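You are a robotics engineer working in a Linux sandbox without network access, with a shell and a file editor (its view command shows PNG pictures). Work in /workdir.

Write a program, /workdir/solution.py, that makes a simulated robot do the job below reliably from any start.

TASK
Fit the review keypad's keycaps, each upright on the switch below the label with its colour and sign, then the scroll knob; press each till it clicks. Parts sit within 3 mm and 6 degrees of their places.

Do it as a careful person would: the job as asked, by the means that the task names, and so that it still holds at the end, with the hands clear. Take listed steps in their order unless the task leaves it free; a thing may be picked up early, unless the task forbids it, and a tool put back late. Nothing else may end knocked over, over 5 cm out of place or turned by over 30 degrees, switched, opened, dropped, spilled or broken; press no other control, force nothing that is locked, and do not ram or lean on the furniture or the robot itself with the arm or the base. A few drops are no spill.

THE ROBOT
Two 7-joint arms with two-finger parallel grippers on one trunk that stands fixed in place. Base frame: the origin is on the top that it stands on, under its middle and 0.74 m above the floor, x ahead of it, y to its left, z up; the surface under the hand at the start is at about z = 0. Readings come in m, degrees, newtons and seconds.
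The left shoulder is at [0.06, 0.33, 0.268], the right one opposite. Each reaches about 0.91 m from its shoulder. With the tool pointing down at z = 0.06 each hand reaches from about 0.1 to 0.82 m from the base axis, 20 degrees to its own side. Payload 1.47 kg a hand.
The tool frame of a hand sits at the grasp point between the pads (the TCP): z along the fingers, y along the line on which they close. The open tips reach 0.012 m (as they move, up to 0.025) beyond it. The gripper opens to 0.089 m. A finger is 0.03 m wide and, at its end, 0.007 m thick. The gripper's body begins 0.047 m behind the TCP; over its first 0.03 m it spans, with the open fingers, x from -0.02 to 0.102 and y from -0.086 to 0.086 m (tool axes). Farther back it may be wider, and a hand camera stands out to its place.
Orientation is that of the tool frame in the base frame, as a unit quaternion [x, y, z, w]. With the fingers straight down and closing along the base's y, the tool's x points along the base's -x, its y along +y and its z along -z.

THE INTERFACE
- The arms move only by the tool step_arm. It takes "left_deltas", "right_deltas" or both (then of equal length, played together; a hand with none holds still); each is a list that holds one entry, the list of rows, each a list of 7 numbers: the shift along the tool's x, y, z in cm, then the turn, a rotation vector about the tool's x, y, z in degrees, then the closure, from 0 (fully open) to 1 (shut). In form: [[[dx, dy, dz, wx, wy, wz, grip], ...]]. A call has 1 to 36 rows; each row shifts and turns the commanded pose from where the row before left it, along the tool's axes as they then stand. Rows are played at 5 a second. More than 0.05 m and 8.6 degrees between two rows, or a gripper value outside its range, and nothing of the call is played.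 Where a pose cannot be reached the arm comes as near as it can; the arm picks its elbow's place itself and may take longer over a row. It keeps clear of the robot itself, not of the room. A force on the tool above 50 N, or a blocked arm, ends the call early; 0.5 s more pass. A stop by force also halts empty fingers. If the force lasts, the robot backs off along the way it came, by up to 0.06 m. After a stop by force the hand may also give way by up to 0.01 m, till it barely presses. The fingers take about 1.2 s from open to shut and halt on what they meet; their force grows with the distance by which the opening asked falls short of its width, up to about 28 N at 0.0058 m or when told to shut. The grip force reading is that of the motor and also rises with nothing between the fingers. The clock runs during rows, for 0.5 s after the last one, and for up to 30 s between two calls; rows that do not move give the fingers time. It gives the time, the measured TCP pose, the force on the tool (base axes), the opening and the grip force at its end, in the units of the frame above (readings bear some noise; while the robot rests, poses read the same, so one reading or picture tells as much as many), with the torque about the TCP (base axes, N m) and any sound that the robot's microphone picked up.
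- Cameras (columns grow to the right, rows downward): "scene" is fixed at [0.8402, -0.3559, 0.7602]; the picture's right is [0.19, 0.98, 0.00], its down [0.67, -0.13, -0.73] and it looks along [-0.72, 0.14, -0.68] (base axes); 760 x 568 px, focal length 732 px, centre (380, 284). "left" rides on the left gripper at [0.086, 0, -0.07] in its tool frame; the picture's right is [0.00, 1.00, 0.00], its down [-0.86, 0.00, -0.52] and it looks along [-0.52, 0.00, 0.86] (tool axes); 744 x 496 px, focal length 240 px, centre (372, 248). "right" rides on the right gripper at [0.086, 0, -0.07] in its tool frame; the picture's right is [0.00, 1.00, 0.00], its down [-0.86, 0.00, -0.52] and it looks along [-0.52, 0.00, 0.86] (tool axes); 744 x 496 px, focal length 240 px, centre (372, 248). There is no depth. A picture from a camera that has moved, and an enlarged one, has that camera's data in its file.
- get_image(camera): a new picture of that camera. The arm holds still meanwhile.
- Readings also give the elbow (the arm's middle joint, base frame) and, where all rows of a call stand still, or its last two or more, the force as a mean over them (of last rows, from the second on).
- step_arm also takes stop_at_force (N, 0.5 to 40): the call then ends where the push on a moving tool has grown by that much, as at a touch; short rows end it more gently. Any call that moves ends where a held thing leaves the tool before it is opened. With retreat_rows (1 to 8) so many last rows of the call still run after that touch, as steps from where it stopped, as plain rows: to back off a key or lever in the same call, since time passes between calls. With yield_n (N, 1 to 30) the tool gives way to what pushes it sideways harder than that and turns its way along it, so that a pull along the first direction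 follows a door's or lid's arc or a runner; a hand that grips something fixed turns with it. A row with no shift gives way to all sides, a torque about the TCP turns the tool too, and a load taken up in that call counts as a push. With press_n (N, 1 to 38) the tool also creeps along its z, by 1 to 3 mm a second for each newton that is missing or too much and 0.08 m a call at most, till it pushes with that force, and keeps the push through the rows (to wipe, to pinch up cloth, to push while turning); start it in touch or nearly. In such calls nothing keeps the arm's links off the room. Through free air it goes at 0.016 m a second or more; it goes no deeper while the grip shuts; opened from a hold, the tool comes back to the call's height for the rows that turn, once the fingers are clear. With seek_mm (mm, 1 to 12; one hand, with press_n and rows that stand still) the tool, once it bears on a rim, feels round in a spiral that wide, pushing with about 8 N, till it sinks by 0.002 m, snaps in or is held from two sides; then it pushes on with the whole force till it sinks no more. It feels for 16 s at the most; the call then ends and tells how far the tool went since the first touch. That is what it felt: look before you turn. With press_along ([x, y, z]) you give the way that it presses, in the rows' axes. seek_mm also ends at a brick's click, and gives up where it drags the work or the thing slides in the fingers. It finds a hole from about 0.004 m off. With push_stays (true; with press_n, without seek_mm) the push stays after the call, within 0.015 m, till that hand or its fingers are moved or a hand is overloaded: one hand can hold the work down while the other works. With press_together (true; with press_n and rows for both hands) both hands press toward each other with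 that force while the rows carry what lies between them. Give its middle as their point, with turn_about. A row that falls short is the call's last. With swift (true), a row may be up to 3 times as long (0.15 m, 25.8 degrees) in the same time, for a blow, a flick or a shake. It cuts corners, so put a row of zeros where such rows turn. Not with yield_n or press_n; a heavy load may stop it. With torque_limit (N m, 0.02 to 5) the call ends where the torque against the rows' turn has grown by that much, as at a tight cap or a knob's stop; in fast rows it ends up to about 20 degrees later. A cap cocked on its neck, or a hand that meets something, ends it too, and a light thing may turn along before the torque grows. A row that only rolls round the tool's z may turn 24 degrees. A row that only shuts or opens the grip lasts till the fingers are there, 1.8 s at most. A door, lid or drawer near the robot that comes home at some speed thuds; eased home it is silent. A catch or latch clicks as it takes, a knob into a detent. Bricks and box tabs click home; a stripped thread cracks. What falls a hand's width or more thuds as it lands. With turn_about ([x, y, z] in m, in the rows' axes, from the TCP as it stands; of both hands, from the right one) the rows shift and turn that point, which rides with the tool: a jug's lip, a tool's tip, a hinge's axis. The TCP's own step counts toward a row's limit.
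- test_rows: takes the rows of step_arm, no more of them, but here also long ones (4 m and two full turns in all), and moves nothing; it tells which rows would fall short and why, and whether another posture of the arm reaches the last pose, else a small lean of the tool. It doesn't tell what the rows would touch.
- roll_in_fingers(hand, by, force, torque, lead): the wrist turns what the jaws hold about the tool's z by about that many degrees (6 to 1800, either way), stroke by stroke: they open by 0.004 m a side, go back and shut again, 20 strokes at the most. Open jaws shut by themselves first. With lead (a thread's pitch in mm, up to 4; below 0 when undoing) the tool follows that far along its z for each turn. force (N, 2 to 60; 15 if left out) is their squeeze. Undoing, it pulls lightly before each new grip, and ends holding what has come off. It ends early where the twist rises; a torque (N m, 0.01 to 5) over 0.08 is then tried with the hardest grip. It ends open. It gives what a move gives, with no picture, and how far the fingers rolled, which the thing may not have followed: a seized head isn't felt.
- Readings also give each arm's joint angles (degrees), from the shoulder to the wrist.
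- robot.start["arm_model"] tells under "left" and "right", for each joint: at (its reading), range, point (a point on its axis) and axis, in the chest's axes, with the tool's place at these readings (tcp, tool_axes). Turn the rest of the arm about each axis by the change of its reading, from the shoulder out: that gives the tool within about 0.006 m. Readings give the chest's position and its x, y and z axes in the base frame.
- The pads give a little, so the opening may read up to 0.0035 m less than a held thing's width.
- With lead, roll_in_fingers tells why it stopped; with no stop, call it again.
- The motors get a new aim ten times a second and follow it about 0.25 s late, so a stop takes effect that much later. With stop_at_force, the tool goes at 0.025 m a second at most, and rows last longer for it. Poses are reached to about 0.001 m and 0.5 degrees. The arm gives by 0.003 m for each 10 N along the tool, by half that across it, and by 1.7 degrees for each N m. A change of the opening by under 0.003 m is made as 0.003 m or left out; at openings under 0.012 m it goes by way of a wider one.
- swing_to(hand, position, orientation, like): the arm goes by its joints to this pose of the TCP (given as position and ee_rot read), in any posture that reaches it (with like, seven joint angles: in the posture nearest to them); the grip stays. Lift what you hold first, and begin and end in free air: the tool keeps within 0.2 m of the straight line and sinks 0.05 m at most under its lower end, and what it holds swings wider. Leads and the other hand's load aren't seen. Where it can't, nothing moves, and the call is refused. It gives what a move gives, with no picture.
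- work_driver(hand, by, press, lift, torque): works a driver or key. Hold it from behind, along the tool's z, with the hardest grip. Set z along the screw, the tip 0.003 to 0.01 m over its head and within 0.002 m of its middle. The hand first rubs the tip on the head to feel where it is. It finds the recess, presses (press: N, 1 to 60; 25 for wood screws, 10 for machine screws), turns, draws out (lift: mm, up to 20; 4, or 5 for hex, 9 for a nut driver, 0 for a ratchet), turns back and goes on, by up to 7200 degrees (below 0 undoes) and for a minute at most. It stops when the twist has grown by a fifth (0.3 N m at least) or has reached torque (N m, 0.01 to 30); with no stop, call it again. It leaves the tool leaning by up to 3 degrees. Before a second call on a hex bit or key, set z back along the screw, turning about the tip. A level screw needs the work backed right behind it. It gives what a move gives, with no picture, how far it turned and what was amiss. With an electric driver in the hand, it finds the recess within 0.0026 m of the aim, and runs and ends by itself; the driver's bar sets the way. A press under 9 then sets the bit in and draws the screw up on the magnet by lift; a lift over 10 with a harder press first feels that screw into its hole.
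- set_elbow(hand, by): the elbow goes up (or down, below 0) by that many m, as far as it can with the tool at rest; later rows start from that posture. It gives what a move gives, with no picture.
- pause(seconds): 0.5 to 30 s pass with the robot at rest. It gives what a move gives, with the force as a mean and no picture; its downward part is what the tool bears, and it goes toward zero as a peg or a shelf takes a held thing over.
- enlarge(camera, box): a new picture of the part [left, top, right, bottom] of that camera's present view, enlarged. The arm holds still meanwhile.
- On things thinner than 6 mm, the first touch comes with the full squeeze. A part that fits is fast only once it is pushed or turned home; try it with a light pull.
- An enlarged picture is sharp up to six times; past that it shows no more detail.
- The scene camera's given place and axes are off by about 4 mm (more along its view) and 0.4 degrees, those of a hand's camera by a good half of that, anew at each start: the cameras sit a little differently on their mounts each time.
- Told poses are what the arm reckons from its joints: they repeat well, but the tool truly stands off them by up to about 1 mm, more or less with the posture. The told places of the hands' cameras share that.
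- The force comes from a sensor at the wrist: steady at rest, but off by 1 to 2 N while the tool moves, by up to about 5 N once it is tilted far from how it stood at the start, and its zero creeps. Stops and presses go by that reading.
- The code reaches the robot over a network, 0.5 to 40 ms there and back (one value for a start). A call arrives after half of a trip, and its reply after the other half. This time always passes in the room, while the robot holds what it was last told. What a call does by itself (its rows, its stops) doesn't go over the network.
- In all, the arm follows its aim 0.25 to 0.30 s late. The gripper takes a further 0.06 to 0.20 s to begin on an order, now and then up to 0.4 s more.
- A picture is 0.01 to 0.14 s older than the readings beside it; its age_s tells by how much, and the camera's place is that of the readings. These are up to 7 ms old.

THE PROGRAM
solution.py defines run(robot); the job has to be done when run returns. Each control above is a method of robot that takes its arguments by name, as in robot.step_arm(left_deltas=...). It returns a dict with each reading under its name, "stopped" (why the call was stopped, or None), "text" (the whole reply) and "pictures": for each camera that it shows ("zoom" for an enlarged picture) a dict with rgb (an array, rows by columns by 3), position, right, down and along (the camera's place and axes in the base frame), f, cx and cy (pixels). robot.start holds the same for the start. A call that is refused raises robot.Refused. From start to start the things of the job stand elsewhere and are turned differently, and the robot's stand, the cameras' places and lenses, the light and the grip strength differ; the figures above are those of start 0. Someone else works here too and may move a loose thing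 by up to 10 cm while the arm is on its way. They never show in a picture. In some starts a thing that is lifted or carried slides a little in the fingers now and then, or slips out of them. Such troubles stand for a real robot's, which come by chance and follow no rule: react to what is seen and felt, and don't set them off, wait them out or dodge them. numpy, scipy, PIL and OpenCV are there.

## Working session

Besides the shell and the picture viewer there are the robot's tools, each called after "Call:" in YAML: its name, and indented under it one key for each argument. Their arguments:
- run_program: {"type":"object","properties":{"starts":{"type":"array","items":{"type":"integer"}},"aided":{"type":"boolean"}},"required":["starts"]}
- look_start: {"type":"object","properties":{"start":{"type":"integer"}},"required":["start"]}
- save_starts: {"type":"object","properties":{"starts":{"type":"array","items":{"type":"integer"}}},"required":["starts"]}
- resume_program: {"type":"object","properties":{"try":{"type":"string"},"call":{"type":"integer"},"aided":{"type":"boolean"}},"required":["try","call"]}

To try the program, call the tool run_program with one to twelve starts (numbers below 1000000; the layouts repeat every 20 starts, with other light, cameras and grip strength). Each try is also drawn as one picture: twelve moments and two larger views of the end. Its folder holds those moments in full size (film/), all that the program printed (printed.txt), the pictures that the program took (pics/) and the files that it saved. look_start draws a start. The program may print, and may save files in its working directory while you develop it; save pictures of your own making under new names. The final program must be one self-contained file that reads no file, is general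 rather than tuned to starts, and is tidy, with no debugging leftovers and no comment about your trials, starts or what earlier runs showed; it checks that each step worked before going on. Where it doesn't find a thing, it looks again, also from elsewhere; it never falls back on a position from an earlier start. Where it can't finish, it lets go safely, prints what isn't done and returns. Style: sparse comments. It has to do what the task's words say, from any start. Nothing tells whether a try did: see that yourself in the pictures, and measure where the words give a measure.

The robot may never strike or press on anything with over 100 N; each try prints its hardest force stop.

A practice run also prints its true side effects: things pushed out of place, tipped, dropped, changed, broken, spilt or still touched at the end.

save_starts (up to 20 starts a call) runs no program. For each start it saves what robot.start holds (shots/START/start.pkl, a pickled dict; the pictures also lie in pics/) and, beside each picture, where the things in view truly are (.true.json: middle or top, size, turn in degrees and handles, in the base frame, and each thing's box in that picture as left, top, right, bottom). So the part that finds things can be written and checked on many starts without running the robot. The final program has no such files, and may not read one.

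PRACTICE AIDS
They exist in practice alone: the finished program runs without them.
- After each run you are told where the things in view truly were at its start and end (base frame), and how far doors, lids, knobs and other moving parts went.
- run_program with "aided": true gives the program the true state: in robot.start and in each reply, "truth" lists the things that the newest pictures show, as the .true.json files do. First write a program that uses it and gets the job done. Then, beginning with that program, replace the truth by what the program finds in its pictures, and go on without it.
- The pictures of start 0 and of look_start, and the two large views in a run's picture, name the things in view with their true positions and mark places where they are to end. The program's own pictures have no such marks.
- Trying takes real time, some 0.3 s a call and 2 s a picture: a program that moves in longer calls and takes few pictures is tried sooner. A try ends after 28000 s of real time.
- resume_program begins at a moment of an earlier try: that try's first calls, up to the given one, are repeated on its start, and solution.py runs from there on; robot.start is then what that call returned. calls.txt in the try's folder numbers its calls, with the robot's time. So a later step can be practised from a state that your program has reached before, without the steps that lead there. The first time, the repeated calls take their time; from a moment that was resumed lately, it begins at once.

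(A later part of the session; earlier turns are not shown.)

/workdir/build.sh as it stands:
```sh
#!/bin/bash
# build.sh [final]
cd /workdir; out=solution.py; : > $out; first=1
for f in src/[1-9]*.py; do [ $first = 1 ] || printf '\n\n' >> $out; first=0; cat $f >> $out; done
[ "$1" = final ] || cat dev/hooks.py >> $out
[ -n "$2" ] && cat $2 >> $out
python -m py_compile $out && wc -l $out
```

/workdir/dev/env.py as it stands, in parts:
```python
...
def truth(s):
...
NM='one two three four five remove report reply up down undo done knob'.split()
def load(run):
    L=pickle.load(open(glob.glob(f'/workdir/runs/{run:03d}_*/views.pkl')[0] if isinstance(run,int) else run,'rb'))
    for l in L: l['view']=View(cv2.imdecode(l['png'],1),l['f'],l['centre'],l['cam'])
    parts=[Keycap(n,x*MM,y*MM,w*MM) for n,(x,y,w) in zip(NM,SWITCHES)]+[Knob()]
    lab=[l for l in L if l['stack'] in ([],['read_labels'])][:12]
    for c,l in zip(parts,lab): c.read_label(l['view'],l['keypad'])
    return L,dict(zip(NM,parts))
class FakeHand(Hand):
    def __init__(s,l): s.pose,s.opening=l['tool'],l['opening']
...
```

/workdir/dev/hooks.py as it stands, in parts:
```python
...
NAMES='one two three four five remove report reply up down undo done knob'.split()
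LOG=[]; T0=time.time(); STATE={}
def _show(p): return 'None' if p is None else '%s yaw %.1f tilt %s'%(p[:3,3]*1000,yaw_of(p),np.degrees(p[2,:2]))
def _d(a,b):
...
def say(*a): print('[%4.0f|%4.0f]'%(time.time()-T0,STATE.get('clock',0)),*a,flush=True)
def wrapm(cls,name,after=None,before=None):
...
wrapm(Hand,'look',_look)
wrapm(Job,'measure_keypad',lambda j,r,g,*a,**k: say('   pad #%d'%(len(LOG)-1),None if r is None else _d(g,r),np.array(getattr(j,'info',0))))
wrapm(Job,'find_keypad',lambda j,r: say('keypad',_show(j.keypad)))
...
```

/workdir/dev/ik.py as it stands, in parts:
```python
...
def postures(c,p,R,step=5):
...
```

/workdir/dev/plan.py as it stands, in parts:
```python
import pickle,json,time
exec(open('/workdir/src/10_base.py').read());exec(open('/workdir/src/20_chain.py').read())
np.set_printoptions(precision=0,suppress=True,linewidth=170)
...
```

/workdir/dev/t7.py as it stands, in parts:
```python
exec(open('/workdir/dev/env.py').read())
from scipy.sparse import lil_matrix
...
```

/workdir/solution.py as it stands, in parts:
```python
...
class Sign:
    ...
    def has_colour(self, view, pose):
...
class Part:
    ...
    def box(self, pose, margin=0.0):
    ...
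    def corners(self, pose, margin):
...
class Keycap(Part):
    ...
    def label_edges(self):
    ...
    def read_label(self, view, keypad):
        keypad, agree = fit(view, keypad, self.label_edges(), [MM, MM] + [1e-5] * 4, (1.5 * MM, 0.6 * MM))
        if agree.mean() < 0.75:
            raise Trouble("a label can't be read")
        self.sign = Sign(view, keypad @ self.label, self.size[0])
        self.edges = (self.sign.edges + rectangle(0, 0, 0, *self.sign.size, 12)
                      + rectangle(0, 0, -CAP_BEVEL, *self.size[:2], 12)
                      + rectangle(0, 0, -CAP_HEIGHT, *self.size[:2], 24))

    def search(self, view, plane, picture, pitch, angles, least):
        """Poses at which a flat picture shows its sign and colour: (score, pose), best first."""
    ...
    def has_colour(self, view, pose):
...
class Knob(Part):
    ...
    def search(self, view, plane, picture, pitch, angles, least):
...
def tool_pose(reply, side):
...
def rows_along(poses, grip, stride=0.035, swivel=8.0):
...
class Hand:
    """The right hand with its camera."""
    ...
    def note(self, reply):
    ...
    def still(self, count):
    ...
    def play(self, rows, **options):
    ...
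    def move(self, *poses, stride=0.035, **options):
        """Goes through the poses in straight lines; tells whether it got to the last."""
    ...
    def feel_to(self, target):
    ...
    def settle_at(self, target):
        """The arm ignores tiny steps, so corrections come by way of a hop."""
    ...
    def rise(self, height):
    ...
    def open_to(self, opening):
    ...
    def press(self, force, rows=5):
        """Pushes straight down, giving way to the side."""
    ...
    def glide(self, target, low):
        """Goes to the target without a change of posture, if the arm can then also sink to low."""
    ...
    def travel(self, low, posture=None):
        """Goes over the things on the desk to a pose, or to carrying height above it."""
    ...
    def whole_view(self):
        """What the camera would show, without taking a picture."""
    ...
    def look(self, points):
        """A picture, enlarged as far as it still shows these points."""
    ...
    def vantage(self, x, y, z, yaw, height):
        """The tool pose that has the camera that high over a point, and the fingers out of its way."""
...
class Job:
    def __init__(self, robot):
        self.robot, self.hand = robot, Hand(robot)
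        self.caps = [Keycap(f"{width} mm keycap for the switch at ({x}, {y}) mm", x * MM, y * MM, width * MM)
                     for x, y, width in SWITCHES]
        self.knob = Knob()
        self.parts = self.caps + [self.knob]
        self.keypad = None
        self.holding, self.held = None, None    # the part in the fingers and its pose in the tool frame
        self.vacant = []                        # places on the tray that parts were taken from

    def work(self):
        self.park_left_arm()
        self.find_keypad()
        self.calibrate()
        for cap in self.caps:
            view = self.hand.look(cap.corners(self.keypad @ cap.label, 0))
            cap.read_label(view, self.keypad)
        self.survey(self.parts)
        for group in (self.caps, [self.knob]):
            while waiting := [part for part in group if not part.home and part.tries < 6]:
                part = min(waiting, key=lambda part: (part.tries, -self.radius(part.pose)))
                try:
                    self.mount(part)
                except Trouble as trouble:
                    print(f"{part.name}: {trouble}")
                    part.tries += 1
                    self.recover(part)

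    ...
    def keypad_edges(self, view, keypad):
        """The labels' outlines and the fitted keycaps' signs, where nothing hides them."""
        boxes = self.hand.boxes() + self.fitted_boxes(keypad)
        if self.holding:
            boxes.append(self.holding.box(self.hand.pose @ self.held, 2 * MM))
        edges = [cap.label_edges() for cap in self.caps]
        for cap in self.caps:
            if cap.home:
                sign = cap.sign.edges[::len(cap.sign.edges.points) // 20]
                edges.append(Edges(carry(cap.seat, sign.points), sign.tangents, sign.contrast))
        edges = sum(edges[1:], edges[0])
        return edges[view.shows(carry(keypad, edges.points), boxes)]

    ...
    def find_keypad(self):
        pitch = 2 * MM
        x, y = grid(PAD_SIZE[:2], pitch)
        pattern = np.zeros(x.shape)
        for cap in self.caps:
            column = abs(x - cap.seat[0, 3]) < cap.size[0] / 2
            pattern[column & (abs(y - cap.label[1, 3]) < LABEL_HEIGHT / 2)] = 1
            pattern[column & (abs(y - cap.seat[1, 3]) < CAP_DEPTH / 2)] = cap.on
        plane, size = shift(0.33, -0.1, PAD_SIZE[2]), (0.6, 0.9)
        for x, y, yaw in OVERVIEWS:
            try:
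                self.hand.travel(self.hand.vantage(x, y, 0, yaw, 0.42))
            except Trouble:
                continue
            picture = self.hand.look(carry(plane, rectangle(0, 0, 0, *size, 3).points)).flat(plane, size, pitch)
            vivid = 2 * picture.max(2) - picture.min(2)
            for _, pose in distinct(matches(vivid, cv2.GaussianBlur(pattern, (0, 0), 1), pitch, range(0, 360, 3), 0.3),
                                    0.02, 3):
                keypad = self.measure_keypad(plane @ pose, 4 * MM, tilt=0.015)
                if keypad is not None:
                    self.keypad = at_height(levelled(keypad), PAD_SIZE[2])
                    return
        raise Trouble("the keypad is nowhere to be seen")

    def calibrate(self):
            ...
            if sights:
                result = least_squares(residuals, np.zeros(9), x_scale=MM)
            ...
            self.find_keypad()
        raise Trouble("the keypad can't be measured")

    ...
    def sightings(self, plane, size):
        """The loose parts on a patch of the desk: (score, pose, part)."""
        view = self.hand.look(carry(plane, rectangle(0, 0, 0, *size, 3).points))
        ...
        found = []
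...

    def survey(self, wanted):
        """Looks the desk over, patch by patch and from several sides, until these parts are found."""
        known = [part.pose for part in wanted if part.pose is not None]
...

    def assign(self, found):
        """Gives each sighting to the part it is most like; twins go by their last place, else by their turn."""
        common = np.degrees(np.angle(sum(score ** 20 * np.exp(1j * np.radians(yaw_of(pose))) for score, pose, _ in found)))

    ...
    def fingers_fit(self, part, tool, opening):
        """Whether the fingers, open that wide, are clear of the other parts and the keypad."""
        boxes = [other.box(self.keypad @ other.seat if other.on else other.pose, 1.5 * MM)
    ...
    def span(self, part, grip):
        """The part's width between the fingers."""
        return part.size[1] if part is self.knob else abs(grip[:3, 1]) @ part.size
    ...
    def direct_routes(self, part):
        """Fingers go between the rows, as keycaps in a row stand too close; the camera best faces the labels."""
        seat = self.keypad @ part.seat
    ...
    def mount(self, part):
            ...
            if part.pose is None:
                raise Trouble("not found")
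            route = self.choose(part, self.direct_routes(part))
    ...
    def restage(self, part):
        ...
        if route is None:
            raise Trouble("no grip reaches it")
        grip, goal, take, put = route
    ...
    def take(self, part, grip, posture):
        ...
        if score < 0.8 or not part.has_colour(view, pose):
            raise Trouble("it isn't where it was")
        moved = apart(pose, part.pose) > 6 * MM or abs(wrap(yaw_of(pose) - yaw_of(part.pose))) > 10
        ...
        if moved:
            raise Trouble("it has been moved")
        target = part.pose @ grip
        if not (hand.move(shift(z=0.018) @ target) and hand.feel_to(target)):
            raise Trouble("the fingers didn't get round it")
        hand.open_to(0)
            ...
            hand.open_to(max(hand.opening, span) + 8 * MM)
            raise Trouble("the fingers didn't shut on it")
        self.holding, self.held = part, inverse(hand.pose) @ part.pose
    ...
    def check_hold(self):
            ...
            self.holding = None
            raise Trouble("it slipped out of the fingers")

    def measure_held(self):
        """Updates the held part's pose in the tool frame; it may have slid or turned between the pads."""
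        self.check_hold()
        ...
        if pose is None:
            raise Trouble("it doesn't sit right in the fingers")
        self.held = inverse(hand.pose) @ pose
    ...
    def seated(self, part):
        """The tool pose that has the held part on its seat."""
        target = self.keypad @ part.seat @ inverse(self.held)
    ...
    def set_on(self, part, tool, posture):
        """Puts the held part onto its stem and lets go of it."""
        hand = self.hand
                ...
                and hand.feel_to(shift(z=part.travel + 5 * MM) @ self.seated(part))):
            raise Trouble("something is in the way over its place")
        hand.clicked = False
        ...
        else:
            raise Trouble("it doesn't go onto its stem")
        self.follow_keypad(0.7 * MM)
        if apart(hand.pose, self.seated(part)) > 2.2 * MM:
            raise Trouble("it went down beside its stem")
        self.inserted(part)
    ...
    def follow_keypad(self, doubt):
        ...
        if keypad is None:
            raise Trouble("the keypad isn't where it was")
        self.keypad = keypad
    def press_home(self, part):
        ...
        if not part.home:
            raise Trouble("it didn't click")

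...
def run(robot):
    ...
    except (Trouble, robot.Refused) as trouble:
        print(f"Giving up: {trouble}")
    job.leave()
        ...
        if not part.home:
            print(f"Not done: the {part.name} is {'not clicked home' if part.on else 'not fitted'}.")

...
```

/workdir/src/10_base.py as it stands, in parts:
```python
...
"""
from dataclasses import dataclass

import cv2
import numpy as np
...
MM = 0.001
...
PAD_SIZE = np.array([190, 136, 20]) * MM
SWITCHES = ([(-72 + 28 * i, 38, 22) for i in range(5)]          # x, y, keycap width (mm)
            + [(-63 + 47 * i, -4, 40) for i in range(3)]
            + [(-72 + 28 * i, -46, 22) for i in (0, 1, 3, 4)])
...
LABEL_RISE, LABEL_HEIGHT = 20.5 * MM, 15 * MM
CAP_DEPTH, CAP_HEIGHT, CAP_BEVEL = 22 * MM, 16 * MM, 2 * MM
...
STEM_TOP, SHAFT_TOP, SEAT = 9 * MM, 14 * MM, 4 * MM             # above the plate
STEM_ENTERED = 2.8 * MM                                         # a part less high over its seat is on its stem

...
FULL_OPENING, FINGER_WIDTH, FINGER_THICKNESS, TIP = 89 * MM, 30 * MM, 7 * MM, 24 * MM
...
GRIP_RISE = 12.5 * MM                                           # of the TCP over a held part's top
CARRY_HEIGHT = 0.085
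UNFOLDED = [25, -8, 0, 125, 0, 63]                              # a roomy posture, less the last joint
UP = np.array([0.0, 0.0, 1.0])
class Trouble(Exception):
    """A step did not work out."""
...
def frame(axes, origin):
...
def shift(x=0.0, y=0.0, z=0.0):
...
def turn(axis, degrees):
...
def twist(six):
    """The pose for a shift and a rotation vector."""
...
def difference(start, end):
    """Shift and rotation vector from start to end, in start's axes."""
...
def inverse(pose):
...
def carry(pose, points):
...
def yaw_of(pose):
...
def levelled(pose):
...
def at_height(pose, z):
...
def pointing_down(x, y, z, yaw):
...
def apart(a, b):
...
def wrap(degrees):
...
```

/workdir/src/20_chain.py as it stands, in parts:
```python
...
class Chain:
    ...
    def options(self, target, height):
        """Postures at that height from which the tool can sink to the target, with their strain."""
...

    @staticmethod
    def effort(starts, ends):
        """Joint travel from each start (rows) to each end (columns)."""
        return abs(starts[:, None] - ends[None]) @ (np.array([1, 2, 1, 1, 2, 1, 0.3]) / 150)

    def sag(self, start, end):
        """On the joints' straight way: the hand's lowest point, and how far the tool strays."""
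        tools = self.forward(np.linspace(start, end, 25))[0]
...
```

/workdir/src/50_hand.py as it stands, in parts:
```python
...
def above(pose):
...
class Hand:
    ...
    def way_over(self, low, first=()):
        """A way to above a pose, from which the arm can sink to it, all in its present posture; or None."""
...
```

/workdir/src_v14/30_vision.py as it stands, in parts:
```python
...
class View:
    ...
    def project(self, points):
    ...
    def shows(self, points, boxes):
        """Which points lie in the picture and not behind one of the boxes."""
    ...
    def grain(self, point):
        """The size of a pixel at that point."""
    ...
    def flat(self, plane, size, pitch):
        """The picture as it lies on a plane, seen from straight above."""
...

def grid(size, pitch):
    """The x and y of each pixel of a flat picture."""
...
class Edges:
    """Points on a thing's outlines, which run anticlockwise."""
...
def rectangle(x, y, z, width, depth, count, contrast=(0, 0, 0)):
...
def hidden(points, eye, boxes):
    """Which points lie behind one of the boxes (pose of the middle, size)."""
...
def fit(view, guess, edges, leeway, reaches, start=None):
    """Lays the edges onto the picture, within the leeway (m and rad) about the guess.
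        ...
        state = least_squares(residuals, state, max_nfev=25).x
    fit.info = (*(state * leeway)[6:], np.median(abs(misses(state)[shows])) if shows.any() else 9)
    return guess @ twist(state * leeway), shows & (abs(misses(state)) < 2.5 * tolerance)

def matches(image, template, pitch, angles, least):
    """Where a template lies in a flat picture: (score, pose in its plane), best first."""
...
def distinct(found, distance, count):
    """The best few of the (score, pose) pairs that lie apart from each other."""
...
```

```bash
cd /workdir && python - <<'E'
def sub(f,a,b):
    s=open(f).read(); assert s.count(a)>=1,(f,a); open(f,'w').write(s.replace(a,b,1))
sub('src/10_base.py',"UNFOLDED = [25, -8, 0, 125, 0, 63] ","UNFOLDED = [25, -15, 0, 130, 0, 65]")
sub('src/10_base.py',"STEM_ENTERED = 2.8","STEM_ENTERED = 3.2")
sub('src/10_base.py',"from dataclasses import dataclass\n","from dataclasses import dataclass\nfrom itertools import islice\n")
sub('src/30_vision.py',"    fit.info = (*(state * leeway)[6:], np.median(abs(misses(state)[shows])) if shows.any() else 9)\n","")
sub('src/30_vision.py','''def grid(size, pitch):''','''def detail(image):
    return image - cv2.GaussianBlur(image, (0, 0), 5)


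def grid(size, pitch):''')
sub('src/20_chain.py','''    @staticmethod
    def effort(''','''    @staticmethod
    def wrist_kind(postures):
        """0 with the wrist bent the usual way, else 1 or -1 by the side to which it is turned over."""
        return np.sign(postures[:, 4]) * (postures[:, 5] < 0)

    @staticmethod
    def effort(''')
E
cat > src/60_job.py <<'E'
# ---------------------------------------------------------------- the job

FLAT = [4 * MM] * 3 + [0.005, 0.005, 0.1]       # leeway of a fit to something that stands level
ALL_ROUND = range(0, 360, 5)
OVERVIEWS = [(0.28, -0.15, 180), (0.36, -0.3, 90), (0.36, 0.0, -90), (0.42, -0.15, 180)]
MOST_TRIES = 6


def grip_from_above(yaw, rise=GRIP_RISE):
    return turn("z", yaw) @ shift(z=rise) @ turn("x", 180)


class Job:
    def __init__(self, robot):
        self.robot, self.hand = robot, Hand(robot)
        self.caps = [Keycap(f"{width} mm keycap for the switch at ({x}, {y}) mm", x * MM, y * MM, width * MM)
                     for x, y, width in SWITCHES]
        self.knob = Knob()
        self.parts = self.caps + [self.knob]
        self.keypad = None
        self.holding, self.held = None, None    # the part in the fingers and its pose in the tool frame
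        self.vacant = []                        # places that parts were taken from

    def work(self):
        self.park_left_arm()
        self.find_keypad()
        self.calibrate()
        self.read_labels()
        self.survey(self.parts)
        for group in (self.caps, [self.knob]):
            while waiting := [part for part in group if not part.home]:
                part = min(waiting, key=lambda part: (part.tries, -self.radius(part.pose)))
                if part.tries == MOST_TRIES:
                    raise Trouble("too many tries")
                try:
                    self.mount(part)
                except Trouble as trouble:
                    print(f"{part.name}: {trouble}")
                    part.tries += 1
                    self.recover(part)
        self.inspect()

    def radius(self, pose):
        return 0 if pose is None else np.linalg.norm(pose[:2, 3] - self.hand.chain.shoulder[:2])

    def park_left_arm(self):
        start = tool_pose(self.robot.start, "left")
        high = at_height(start, max(start[2, 3], 0.33))
        rows = rows_along([start, high, frame(high[:3, :3], (0.33, 0.33, 0.33))], 0)
        self.hand.note(self.robot.step_arm(left_deltas=[rows]))

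    def overviews(self):
        """Takes the camera to one place after another high over the desk."""
        for x, y, yaw in OVERVIEWS:
            if self.hand.travel(self.hand.vantage(x, y, 0, yaw, 0.42)):
                yield

    # ------------------------------------------------------------ the keypad

    def fitted_boxes(self, keypad):
        return [part.box(keypad @ part.seat @ shift(z=-1.5 * MM), 1.4 * MM) for part in self.parts if part.on]

    def keypad_edges(self, view, keypad):
        """The labels' outlines and the fitted keycaps' signs, where nothing hides them."""
        boxes = self.hand.boxes() + self.fitted_boxes(keypad)
        if self.holding:
            boxes.append(self.holding.box(self.hand.pose @ self.held, 2 * MM))
        edges = [cap.label_edges() for cap in self.caps]
        for cap in self.caps:
            if cap.home:
                sign = cap.sign.edges[::len(cap.sign.edges.points) // 20]
                edges.append(Edges(carry(cap.seat, sign.points), sign.tangents, sign.contrast))
        edges = sum(edges[1:], edges[0])
        return edges[view.shows(carry(keypad, edges.points), boxes)]

    def measure_keypad(self, guess, doubt=4 * MM, tilt=0.015):
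        """From a new picture, the share of the keypad's edges that agree and its pose; None if it isn't there."""
        points = carry(guess, self.keypad_edges(self.hand.whole_view(), guess).points)
        if len(points) < 30:
            return 0, None
        view = self.hand.look(np.vstack([points + side * (doubt + 2 * MM) for side in np.vstack([np.eye(3), -np.eye(3)])]))
        leeway = [doubt, doubt, min(doubt, 0.4 * tilt), tilt, tilt, 10 * doubt]
        pose = guess
        for reaches in ((max(1.5 * doubt, 2 * MM), 2 * MM), (MM, 0.6 * MM)):
            pose, agree = fit(view, guess, self.keypad_edges(view, pose), leeway, reaches, pose)
        return (agree.mean(), pose) if agree.mean() > 0.6 and agree.sum() > 25 else (0, None)

    def follow_keypad(self, doubt):
        _, keypad = self.measure_keypad(self.keypad, doubt, tilt=0.003)
        if keypad is None:
            raise Trouble("the keypad isn't where it was")
        self.keypad = keypad

    def keypad_views(self):
        """Looks at the keypad's last place from one side after another: its pose as seen, or None."""
        for yaw in (180, 100, 260, 140, 220, 0):
            if self.hand.travel(self.hand.vantage(*carry(self.keypad, (-0.015, 0.015, 0)), yaw, 0.21)):
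                yield self.measure_keypad(self.keypad)[1]

    def find_keypad(self):
        seen = None if self.keypad is None else next(self.keypad_views(), None)
        self.keypad = at_height(levelled(self.search_keypad() if seen is None else seen), PAD_SIZE[2])

    def search_keypad(self):
        """Looks for the pattern that the labels and fitted keycaps make on the dark plate."""
        pitch = 2 * MM
        x, y = grid(PAD_SIZE[:2], pitch)
        pattern = np.zeros(x.shape)
        for cap in self.caps:
            column = abs(x - cap.seat[0, 3]) < cap.size[0] / 2
            pattern[column & (abs(y - cap.label[1, 3]) < LABEL_HEIGHT / 2)] = 1
            pattern[column & (abs(y - cap.seat[1, 3]) < CAP_DEPTH / 2)] = cap.on
        pattern = detail(cv2.GaussianBlur(pattern, (0, 0), 1))
        plane, size = shift(0.33, -0.1, PAD_SIZE[2] + CAP_HEIGHT * np.mean([cap.on for cap in self.caps])), (0.6, 0.9)
        for _ in self.overviews():
            picture = self.hand.look(carry(plane, rectangle(0, 0, 0, *size, 3).points)).flat(plane, size, pitch)
            vivid = detail(2 * picture.max(2) - picture.min(2))
            found = [(score, *self.measure_keypad(at_height(plane @ pose, PAD_SIZE[2])))
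                     for score, pose in distinct(matches(vivid, pattern, pitch, range(0, 360, 3), 0.35), 0.02, 3)]
            score, agreement, pose = max(found, key=lambda match: match[0] + match[1], default=(0, 0, None))
            if agreement > 0.8:
                return pose
        raise Trouble("the keypad is nowhere to be seen")

    def calibrate(self):
        """Finds how the camera sits on the hand from three views of the keypad."""
        hand = self.hand

        def residuals(state):
            mount, keypad = hand.told_mount @ twist(state[:6]), self.keypad @ twist(np.r_[state[6:8], 0, 0, 0, state[8]])
            misses = [difference(keypad, tool @ mount @ sight) / ([0.4 * MM] * 3 + [0.002] * 3) for tool, sight in sights]
            return np.concatenate(misses + [state[:6] / ([3 * MM] * 3 + [0.005] * 3)])

        for _ in range(3):
            sights = [(hand.pose, inverse(hand.pose @ hand.mount) @ seen)
                      for seen in islice(self.keypad_views(), 3) if seen is not None]
            if len(sights) == 3:
                result = least_squares(residuals, np.zeros(9), x_scale=MM)
                if abs(result.fun).max() < 5:
                    hand.mount = hand.told_mount @ twist(result.x[:6])
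                    self.keypad = hand.pose @ hand.mount @ sights[-1][1]
                    return
            self.find_keypad()
        raise Trouble("the keypad can't be measured")

    def read_labels(self):
        for _ in range(2):
            for keypad in self.keypad_views():
                if keypad is None:
                    break
                for cap in self.caps:
                    if cap.sign is None:
                        cap.read_label(self.hand.look(cap.corners(keypad @ cap.label, 0)), keypad)
                if all(cap.sign for cap in self.caps):
                    return
            self.find_keypad()
        raise Trouble("a label can't be read")

    def sits(self, part, keypad):
        seat = keypad @ part.seat
        view = self.hand.look(part.corners(seat, 6 * MM))
        score, _, pose = locate(part, view, [seat], 5 * MM, (-5, 0, 5), FLAT, self.hand.boxes())
        return score > 0.6 and apart(pose, seat) < 3 * MM and abs(wrap(yaw_of(pose) - yaw_of(seat))) < 6

    def inspect(self):
        """Looks whether every part sits on its seat."""
        unseen = self.parts
        for keypad in islice(self.keypad_views(), 4):
            if keypad is not None:
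                unseen = [part for part in unseen if not self.sits(part, keypad)]
            if not unseen:
                return
        for part in unseen:
            print(f"Not sure: the {part.name} clicked, but isn't seen on its seat.")

    # ------------------------------------------------------------ loose parts

    def sightings(self, plane, size):
        """The loose parts on a patch of the desk: (score, pose, part)."""
        view = self.hand.look(carry(plane, rectangle(0, 0, 0, *size, 3).points))
        picture = view.flat(plane, size, MM)
        taken = [cap.label for cap in self.caps] + [part.seat for part in self.parts if part.on]
        taken = view.project(carry(self.keypad, np.array(taken)[:, :3, 3]))
        found = []
        for part in (part for part in self.parts if not part.on):
            for _, rough in distinct(part.search(view, plane, picture, MM, range(0, 360, 15), 0.6), 8 * MM, 8):
                gap = np.linalg.norm(taken - view.project(rough[:3, 3]), axis=1).min() * view.grain(rough[:3, 3])
                if gap > 8 * MM and part.has_colour(view, rough):
                    score, _, pose = locate(part, view, [rough], 4 * MM, ALL_ROUND, FLAT)
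                    if score > 0.8:
                        found.append((score, pose, part))
        return found

    def survey(self, wanted):
        """Looks the desk over, patch by patch and from several sides, until these parts are found."""
        known = [part.pose for part in wanted if part.pose is not None]
        centre = known[0] if known else shift(0.3, -0.3)
        patches = [shift(centre[0, 3] + 0.15 * i, centre[1, 3] + 0.24 * j, 0.02) for i in range(-3, 4) for j in range(-4, 5)]
        patches = [patch for patch in patches if 0.07 < patch[0, 3] < 0.62 and -0.7 < patch[1, 3] < 0.3]
        patches.append(shift(*carry(self.keypad, 0.022 * UP)))
        centre = at_height(centre, max(centre[2, 3], 0.02))
        patches.sort(key=lambda patch: apart(patch, centre) + 8 * abs(patch[2, 3] - centre[2, 3]))
        for _ in self.overviews():
            found, assigned = [], {}
            for patch in patches:
                if self.hand.whole_view().shows(patch[None, :3, 3], self.hand.boxes())[0]:
                    found += self.sightings(patch, (0.2, 0.29))
                    assigned = self.assign(found)
                    if all(part in assigned for part in wanted):
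                        break
            for part, pose in assigned.items():
                part.pose = pose
            wanted = [part for part in wanted if part not in assigned]
            if not wanted:
                return
        for part in wanted:
            part.pose = None

    def assign(self, found):
        """Gives each sighting to the part it is most like; twins go by their last place, else by their turn."""
        common = np.degrees(np.angle(sum(score ** 20 * np.exp(1j * np.radians(yaw_of(pose))) for score, pose, _ in found)))

        def merit(sighting):
            score, pose, part = sighting
            if part.pose is not None:
                return score + 0.03 * (apart(pose, part.pose) < 0.01)
            return score + 0.03 * (abs(wrap(yaw_of(pose) - common)) < 90)

        assigned = {}
        for score, pose, part in sorted(found, key=merit, reverse=True):
            best = max(other[0] for other in found if apart(pose, other[1]) < 0.012)
            if part not in assigned and score > best - 0.025 and all(apart(pose, other) > 0.012 for other in assigned.values()):
                assigned[part] = pose
        return assigned

    # ------------------------------------------------------------ planning

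    def fingers_fit(self, part, tool, opening):
        """Whether the fingers, open that wide, are clear of the other parts and the keypad."""
        boxes = [other.box(self.keypad @ other.seat if other.on else other.pose, 1.5 * MM)
                 for other in self.parts if other is not part and (other.on or other.pose is not None)]
        boxes.append((self.keypad @ shift(z=-PAD_SIZE[2] / 2), PAD_SIZE + 3 * MM))
        tips = [(x, side * (opening / 2 + y), TIP) for side in (-1, 1) for y in (0, FINGER_THICKNESS)
                for x in np.linspace(-0.5, 0.5, 5) * FINGER_WIDTH]
        return not hidden(carry(tool, tips), tool[:3, 3] + UP, boxes).any()

    def span(self, part, grip):
        """The part's width between the fingers."""
        return part.size[1] if part is self.knob else abs(grip[:3, 1]) @ part.size

    def plans(self, part, routes):
        """Of the routes (grip, where the part goes, extra cost), those that the arm can do, easiest first."""
        hand, chain, ranked = self.hand, self.hand.chain, []
        for grip, goal, extra in routes:
            if not self.fingers_fit(part, part.pose @ grip, self.span(part, grip) + 8 * MM):
                continue
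            (takes, take_strain), (puts, put_strain) = (chain.options(pose @ grip, CARRY_HEIGHT) for pose in (part.pose, goal))
            for kind in set(chain.wrist_kind(takes)) & set(chain.wrist_kind(puts)):
                first, last = chain.wrist_kind(takes) == kind, chain.wrist_kind(puts) == kind
                costs = (take_strain[first] + 0.3 * chain.effort(hand.posture[None], takes[first])[0]
                         + (put_strain[last] + 2 * chain.effort(takes[first], puts[last])).min(1))
                ranked.append((costs.min() + extra, grip, goal, takes[first][costs.argmin()]))
        for _, grip, goal, posture in sorted(ranked, key=lambda plan: plan[0]):
            if hand.reaches(part.pose @ grip) and hand.reaches(goal @ grip):
                yield grip, goal, posture

    def direct_routes(self, part):
        """Fingers go between the rows, as keycaps in a row stand too close; the camera best faces the labels."""
        seat = self.keypad @ part.seat
        for angle in (0, 180):
            extra = 0.7 * (np.cos(np.radians(angle)) * (part.seat[0, 3] + 0.016) > 0.02)
            for yaw in range(0, 360, 45) if part is self.knob else [angle]:
                yield grip_from_above(yaw), seat @ turn("z", angle - yaw), extra

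    def staging_routes(self, part):
        """Any grip, to a free place where the arm has more room."""
        for place in self.free_places(part)[:1]:
            for angle in range(0, 360, 90):
                for lean, offset in ((0, 0), (0, -5), (0, 5), (-12, 0), (12, 0), (-20, -4), (20, 4)):
                    grip = (turn("z", angle) @ shift(offset * MM, 0, -8 * MM) @ turn("y", lean)
                            @ grip_from_above(0, GRIP_RISE + (8 + abs(lean) / 10) * MM))
                    yield grip, place @ turn("z", yaw_of(part.pose)), abs(lean) / 10 + abs(offset) / 10

    def free_places(self, part):
        """Where the part can be laid, best first."""
        others = [other.pose for other in self.parts if other is not part and not other.on and other.pose is not None]

        def room(place):
            off_keypad = (abs(carry(inverse(self.keypad), place[:3, 3])) - PAD_SIZE / 2)[:2].max() + 0.011
            return min([apart(place, other) for other in others] + [off_keypad, 0.06])

        places = [place @ shift(z=part.size[2]) for place in self.vacant if room(place) > 0.036]
        return sorted(places, key=lambda place: 0.1 * abs(self.radius(place) - 0.3) - room(place))

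    # ------------------------------------------------------------ handling

    def mount(self, part):
        if part.on:
            self.come_back_to(part)
        else:
            if part.pose is None:
                raise Trouble("not found")
            goal = self.fetch(part, self.direct_routes(part))
            if goal is None:
                self.restage(part)
                goal = self.fetch(part, self.direct_routes(part))
            if goal is None:
                raise Trouble("no grip suits its place")
            self.set_on(part, goal)
        if not part.home:
            self.press_home(part)
        self.hand.rise(CARRY_HEIGHT)

    def restage(self, part):
        goal = self.fetch(part, self.staging_routes(part))
        if goal is None:
            raise Trouble("no grip reaches it")
        self.lay_down(part, goal)

    def fetch(self, part, routes):
        """Takes the part by a route on which the arm can also carry it: where it is to go, or None."""
        hand = self.hand
        for grip, goal, posture in islice(self.plans(part, routes), 4):
            hand.open_to(self.span(part, grip) + 10 * MM)
            tool = part.pose @ grip
            if hand.travel(tool, posture) and hand.way_over(goal @ grip, first=[shift(z=-2 * MM) @ tool, above(tool)]):
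                self.take(part, grip)
                return goal
        return None

    def take(self, part, grip):
        hand, span = self.hand, self.span(part, grip)
        view = hand.look(part.corners(part.pose, 0.012))
        score, _, pose = locate(part, view, [part.pose], 0.012, ALL_ROUND, FLAT, hand.boxes(body=False))
        if score < 0.8 or not part.has_colour(view, pose):
            raise Trouble("it isn't where it was")
        turned = abs(wrap(yaw_of(pose) - yaw_of(part.pose))) > 12
        part.pose = levelled(pose)
        target = part.pose @ grip
        if turned or not self.fingers_fit(part, target, span + 6 * MM):
            raise Trouble("it has been moved")
        if not (hand.move(shift(z=0.018) @ target) and hand.feel_to(target)):
            raise Trouble("the fingers didn't get round it")
        hand.open_to(0)
        if abs(hand.opening - span) > 3 * MM:
            hand.open_to(max(hand.opening, span) + 8 * MM)
            raise Trouble("the fingers didn't shut on it")
        self.holding, self.held, hand.dropped = part, inverse(hand.pose) @ part.pose, False
        self.held[1, 3] = 0
        if part.pose[2, 3] < part.size[2] + 8 * MM:
            self.vacant.append(shift(*part.pose[:3, 3] - part.size[2] * UP))
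        hand.rise(CARRY_HEIGHT)
        self.check_hold()

    def check_hold(self):
        hand = self.hand
        if hand.dropped:
            hand.play(hand.still(6))
            hand.dropped = False
        if hand.opening < 12 * MM:
            self.holding.pose, self.holding = at_height(levelled(hand.pose @ self.held), 0.02), None
            raise Trouble("it slipped out of the fingers")

    def carry_over(self, tool):
        arrived = self.hand.glide(tool)
        self.check_hold()
        if not arrived:
            raise Trouble("the arm finds no way to carry it")

    def measure_held(self):
        """Updates the held part's pose in the tool frame; it may have slid or turned between the pads."""
        self.check_hold()
        hand, part = self.hand, self.holding
        view = hand.look(part.corners(hand.pose @ self.held, 6 * MM))
        middle = self.held[:3, 3]
        guesses = [hand.pose @ shift(*middle + slide * MM * UP) @ turn("y", tip) @ shift(*-middle) @ self.held
                   for slide in (0, 2.5, 5, 7.5, -2.5) for tip in (0, -7, 7, -14, 14, -22, 22)]
        boxes = hand.boxes(body=False) + self.fitted_boxes(self.keypad)
        leeway = [3 * MM] * 3 + [0.03, 0.03, 0.02]
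        found = [locate(part, view, guesses[:1], 8 * MM, (-3, 0, 3), leeway, boxes)]
        if found[0][1] < 0.85:
            found.append(locate(part, view, guesses, 8 * MM, (-3, 0, 3), leeway, boxes))
        pose = max(found, key=lambda match: match[1])[2]
        if pose is None:
            raise Trouble("it doesn't sit right in the fingers")
        self.held = inverse(hand.pose) @ pose

    def lay_down(self, part, goal):
        hand = self.hand
        target = goal @ inverse(self.held)
        self.carry_over(target)
        hand.move(shift(z=0.03) @ target)
        hand.feel_to(shift(z=-4 * MM) @ target)
        self.check_hold()
        if hand.pose[2, 3] > target[2, 3] + 10 * MM:
            self.vacant = [place for place in self.vacant if apart(place, goal) > 0.02]
            raise Trouble("something lies where it was to go")
        part.pose = at_height(levelled(hand.pose @ self.held), goal[2, 3])
        self.let_go()
        hand.rise(CARRY_HEIGHT)

    def let_go(self):
        self.hand.open_to(self.hand.opening + 6 * MM)
        self.holding = None

    def seated(self, part):
        """The tool pose that has the held part on its seat."""
        target = self.keypad @ part.seat @ inverse(self.held)
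        if part is self.knob:
            spin = yaw_of(self.hand.pose) - yaw_of(target)
            target = self.keypad @ part.seat @ turn("z", spin) @ inverse(self.held)
        return target

    def set_on(self, part, goal):
        """Puts the held part onto its stem and lets go of it."""
        hand = self.hand
        self.carry_over(goal @ inverse(self.held))
        self.measure_held()
        self.follow_keypad(3 * MM)
        if not (hand.move(at_height(self.seated(part), hand.pose[2, 3] - 4 * MM))
                and hand.feel_to(shift(z=part.travel + 5 * MM) @ self.seated(part))):
            raise Trouble("something is in the way over its place")
        hand.clicked = False
        for x, y in ((0, 0), (0, 0), (-1, 0), (1, 0), (0, 1), (0, -1), (-2, 0), (2, 0)):
            self.measure_held()
            self.follow_keypad(0.7 * MM)
            hand.settle_at(shift(z=part.travel + 2 * MM) @ self.seated(part) @ shift(0.8 * x * MM, 0.8 * y * MM))
            if self.enters(part):
                break
            hand.move(shift(z=part.travel + 3 * MM) @ at_height(hand.pose, self.seated(part)[2, 3]), stride=4 * MM)
        else:
            raise Trouble("it doesn't go onto its stem")
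        if not hand.clicked:
            self.follow_keypad(0.7 * MM)
            if apart(hand.pose, self.seated(part)) > 2.5 * MM:
                raise Trouble("it went down beside its stem")
        self.let_go()
        part.on, part.home = True, hand.clicked

    def enters(self, part):
        """Lowers the held part with a light push; tells whether it went over its stem."""
        hand = self.hand
        for _ in range(3):
            hand.press(7, side_force=1.5)
            self.check_hold()
            if hand.clicked or hand.pose[2, 3] < self.seated(part)[2, 3] + STEM_ENTERED:
                return True
            if hand.force[2] > 4:
                break
        return False

    def come_back_to(self, part):
        seat = self.keypad @ part.seat
        if not any(self.hand.travel(seat @ grip_from_above(yaw, TIP)) for yaw in (0, 180, 90, 270)):
            raise Trouble("the arm doesn't get to it")
        self.follow_keypad(3 * MM)

    def press_home(self, part):
        """Presses the part with the shut fingertips, harder and harder, till it clicks."""
        hand, seat = self.hand, self.keypad @ part.seat
        home = pointing_down(*seat[:3, 3] + TIP * UP, yaw_of(hand.pose))
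        ready = shift(z=7 * MM) @ home
        if not hand.move(at_height(hand.pose, ready[2, 3]), ready, stride=8 * MM):
            raise Trouble("the fingers don't get over it")
        hand.open_to(0)
        hand.clicked = False
        for force in (8, 16, 24, 31, 38, 38):
            if apart(hand.pose, home) > 3 * MM:
                hand.move(at_height(hand.pose, ready[2, 3]), ready, stride=8 * MM)
            hand.press(force, side_force=3)
            height = hand.pose[2, 3] - home[2, 3]
            if force > 8 and not -2.5 * MM < height < STEM_ENTERED:
                part.on, part.pose = False, shift(z=max(height, 0)) @ seat
                raise Trouble("it doesn't sit right on its stem")
            if hand.clicked or hand.stopped:
                break
        else:
            # The arm yields like a spring: aiming this much deeper pushes with about 45 N.
            hand.move(shift(z=-13.5 * MM) @ hand.pose, stride=3 * MM)
            hand.move(ready, stride=8 * MM)
        part.home = hand.clicked
        if not part.home:
            raise Trouble("it didn't click")

    def put_back(self):
        hand, part = self.hand, self.holding
        hand.rise(CARRY_HEIGHT)
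        self.check_hold()
        for place in self.free_places(part)[:4]:
            for yaw in (yaw_of(hand.pose @ self.held), yaw_of(part.pose)):
                goal = place @ turn("z", yaw)
                tool = goal @ inverse(self.held)
                if self.fingers_fit(part, tool, hand.opening + 8 * MM) and hand.way_over(tool):
                    return self.lay_down(part, goal)
        return self.lay_down(part, part.pose)

    def empty_hand(self):
        for _ in range(3):
            try:
                if self.holding:
                    self.put_back()
            except Trouble as trouble:
                print(f"Putting a part back: {trouble}")
        if self.holding:
            self.hand.feel_to(at_height(self.hand.pose, TIP + 2 * MM))
            self.let_go()
        self.hand.rise(CARRY_HEIGHT)

    def recover(self, part):
        self.empty_hand()
        self.find_keypad()
        if not part.on:
            self.survey([part])

    def leave(self):
        self.empty_hand()
        self.hand.rise(0.2)
        self.hand.open_to(FULL_OPENING)


def run(robot):
    job = Job(robot)
    try:
        job.work()
    except (Trouble, robot.Refused) as trouble:
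        print(f"Giving up: {trouble}")
    job.leave()
    for part in job.parts:
        if not part.home:
            print(f"Not done: the {part.name} is {'not clicked home' if part.on else 'not fitted'}.")
E
python - <<'E'
s=open('/workdir/dev/hooks.py').read()
a=s.index("wrapm(Job,'measure_keypad'")
s=s[:a]+'''_locate=locate
def locate(*a,**k):
    r=_locate(*a,**k); STATE['loc']=np.array(r[:2]); return r
wrapm(Job,'measure_keypad',lambda j,r,g,*a,**k: say('   pad #%d'%(len(LOG)-1),None if r[1] is None else _d(g,r[1]),'%.2f'%r[0]))
wrapm(Job,'find_keypad',lambda j,r: say('keypad',_show(j.keypad)))
wrapm(Job,'calibrate',lambda j,r: say('calib',_d(j.hand.told_mount,j.hand.mount),_show(j.keypad)))
wrapm(Job,'sightings',lambda j,r,pl,s: say('  tile #%d'%(len(LOG)-1),pl[:3,3],' '.join('%s:%.2f'%(p.name,s) for s,_,p in r if s>.88)))
wrapm(Job,'survey',lambda j,r,w: [say('  at',p.name,_show(p.pose)) for p in w])
def _mount(j,p): STATE['part']=p.name; say('== mount',p.name,'try',p.tries)
wrapm(Job,'mount',before=_mount)
_plans=Job.plans
def plans(j,p,routes):
    for r in _plans(j,p,routes):
        say('  route yaw %.0f -> %.0f'%(yaw_of(p.pose@r[0]),yaw_of(r[1]@r[0])),r[2].round()); yield r
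Job.plans=plans
wrapm(Job,'take',lambda j,r,p,*a: say('  taken',_show(p.pose),STATE['loc'],'open',j.hand.opening,'J',j.hand.posture.round()))
def _mh0(j): STATE['held']=j.held
wrapm(Job,'measure_held',lambda j,r: say('   held #%d'%(len(LOG)-1),j.held[:3,3]*1000,'d',_d(STATE['held'],j.held),STATE['loc']),_mh0)
def _press(h,r,force,**k):
    j=STATE['job'];p=[p for p in j.parts if p.name==STATE['part']][0]
    say('   press',force,_d(j.seated(p),h.pose) if j.holding else carry(inverse(j.keypad@p.seat),carry(h.pose,[0,0,TIP]))*1000,'F',h.force,*(['J',h.posture.round()] if force==8 else []))
wrapm(Hand,'press',_press)
wrapm(Hand,'settle_at',lambda h,r,t: say('   settled',_d(t,h.pose)))
wrapm(Hand,'swing',lambda h,r,t,p: r or say('   no swing',p.round(),h.posture.round()))
wrapm(Hand,'way_over',lambda h,r,*a,**k: r or say('   no way',h.posture.round(),STATE.get('text')))
wrapm(Hand,'test',lambda h,r,p: STATE.update(text=r[:230]))
wrapm(Job,'sits',lambda j,r,p,k: say('   sits',p.name,r,STATE['loc']))
def _ins(j):
    if 'set_on' in STATE['stack']:
        p=j.holding
        try:
            j.measure_held()
            say('  IN',p.name,_d(j.seated(p),j.hand.pose))
        except Trouble as e: say('  IN?',e)
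wrapm(Job,'let_go',before=_ins)
for _n in ('set_on','press_home','lay_down','restage','recover','read_labels','inspect','search_keypad'): wrapm(Job,_n)
_run=run
def run(robot):
    try: _run(robot)
    except Exception: traceback.print_exc(file=__import__('sys').stdout)
    say('end')
    pickle.dump(LOG,open('views.pkl','wb'))
'''
open('/workdir/dev/hooks.py','w').write(s)
s=open('/workdir/dev/env.py').read()
s=s.replace("for c,l in zip(parts,lab): c.read_label(l['view'],l['keypad'])","for c,l in zip(parts,lab):\n        kp=l['keypad']\n        c.read_label(l['view'],kp)")
open('/workdir/dev/env.py','w').write(s)
E
./build.sh; python -m pyflakes solution.py 2>/dev/null | head; cd dev; python - <<'E'
from env import *
for s in range(20):
    T=truth(s); c=np.degrees(np.angle(sum(np.exp(1j*np.radians(yaw_of(T[n]))) for n in NAMES if n in T)))
    print(s,[(n,round(wrap(yaw_of(T[n])-c))) for n in NAMES if n in T and abs(wrap(yaw_of(T[n])-c))>30],[n for n in NAMES if n not in T])
E
```

```text
1305 solution.py
0 [('three-star', 89), ('undo', -91)] []
1 [('three-star', 89), ('undo', -91)] []
2 [('three-star', 89), ('undo', -91)] []
3 [('three-star', 89), ('undo', -91)] []
4 [('three-star', 89), ('undo', -91)] []
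5 [('three-star', 89), ('undo', -91)] []
6 [('three-star', 89), ('undo', -91)] []
7 [('three-star', 89), ('undo', -91)] []
8 [('three-star', 89), ('undo', -91)] []
9 [('three-star', 89), ('undo', -91)] []
10 [('three-star', 89), ('undo', -91)] []
11 [('three-star', 89), ('undo', -91)] []
12 [('three-star', 89), ('undo', -91)] []
13 [('three-star', 89), ('undo', -91)] []
14 [('three-star', 89), ('undo', -91)] []
15 [('three-star', 89), ('undo', -91)] []
16 [('three-star', 89), ('undo', -91)] []
17 [('three-star', 89), ('undo', -91)] []
18 [('three-star', 89), ('undo', -91)] []
19 [('three-star', 89), ('undo', -91)] []
```

```bash
cd /workdir && sed -i 's/hand.move(shift(z=part.travel + 3 \* MM) @ at_height(hand.pose, self.seated(part)\[2, 3\]), stride=4 \* MM)/hand.move(at_height(hand.pose, self.seated(part)[2, 3] + part.travel + 5 * MM), stride=4 * MM)/' src/60_job.py && python - <<'E'
s=open('/workdir/dev/hooks.py').read()
s=s.replace("def _ins(j):","wrapm(Keycap,'read_label',before=lambda c,v,k: LOG[-1].update(keypad=k,label=c.name))\ndef _ins(j):")
open('/workdir/dev/hooks.py','w').write(s)
s=open('/workdir/dev/env.py').read()
s=s.replace("    lab=[l for l in L if l['stack'] in ([],['read_labels'])][:12]\n","    lab=[l for l in L if l['stack'] in ([],['read_labels'])][:12]\n    if any('label' in l for l in L): lab=[[l for l in L if l.get('label')==n][-1] for n in NM[:12]]\n")
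open('/workdir/dev/env.py','w').write(s)
E
./build.sh; grep -n "part.travel + 5" solution.py
```

```text
1306 solution.py
1119:                and hand.feel_to(shift(z=part.travel + 5 * MM) @ self.seated(part))):
1128:            hand.move(at_height(hand.pose, self.seated(part)[2, 3] + part.travel + 5 * MM), stride=4 * MM)
```

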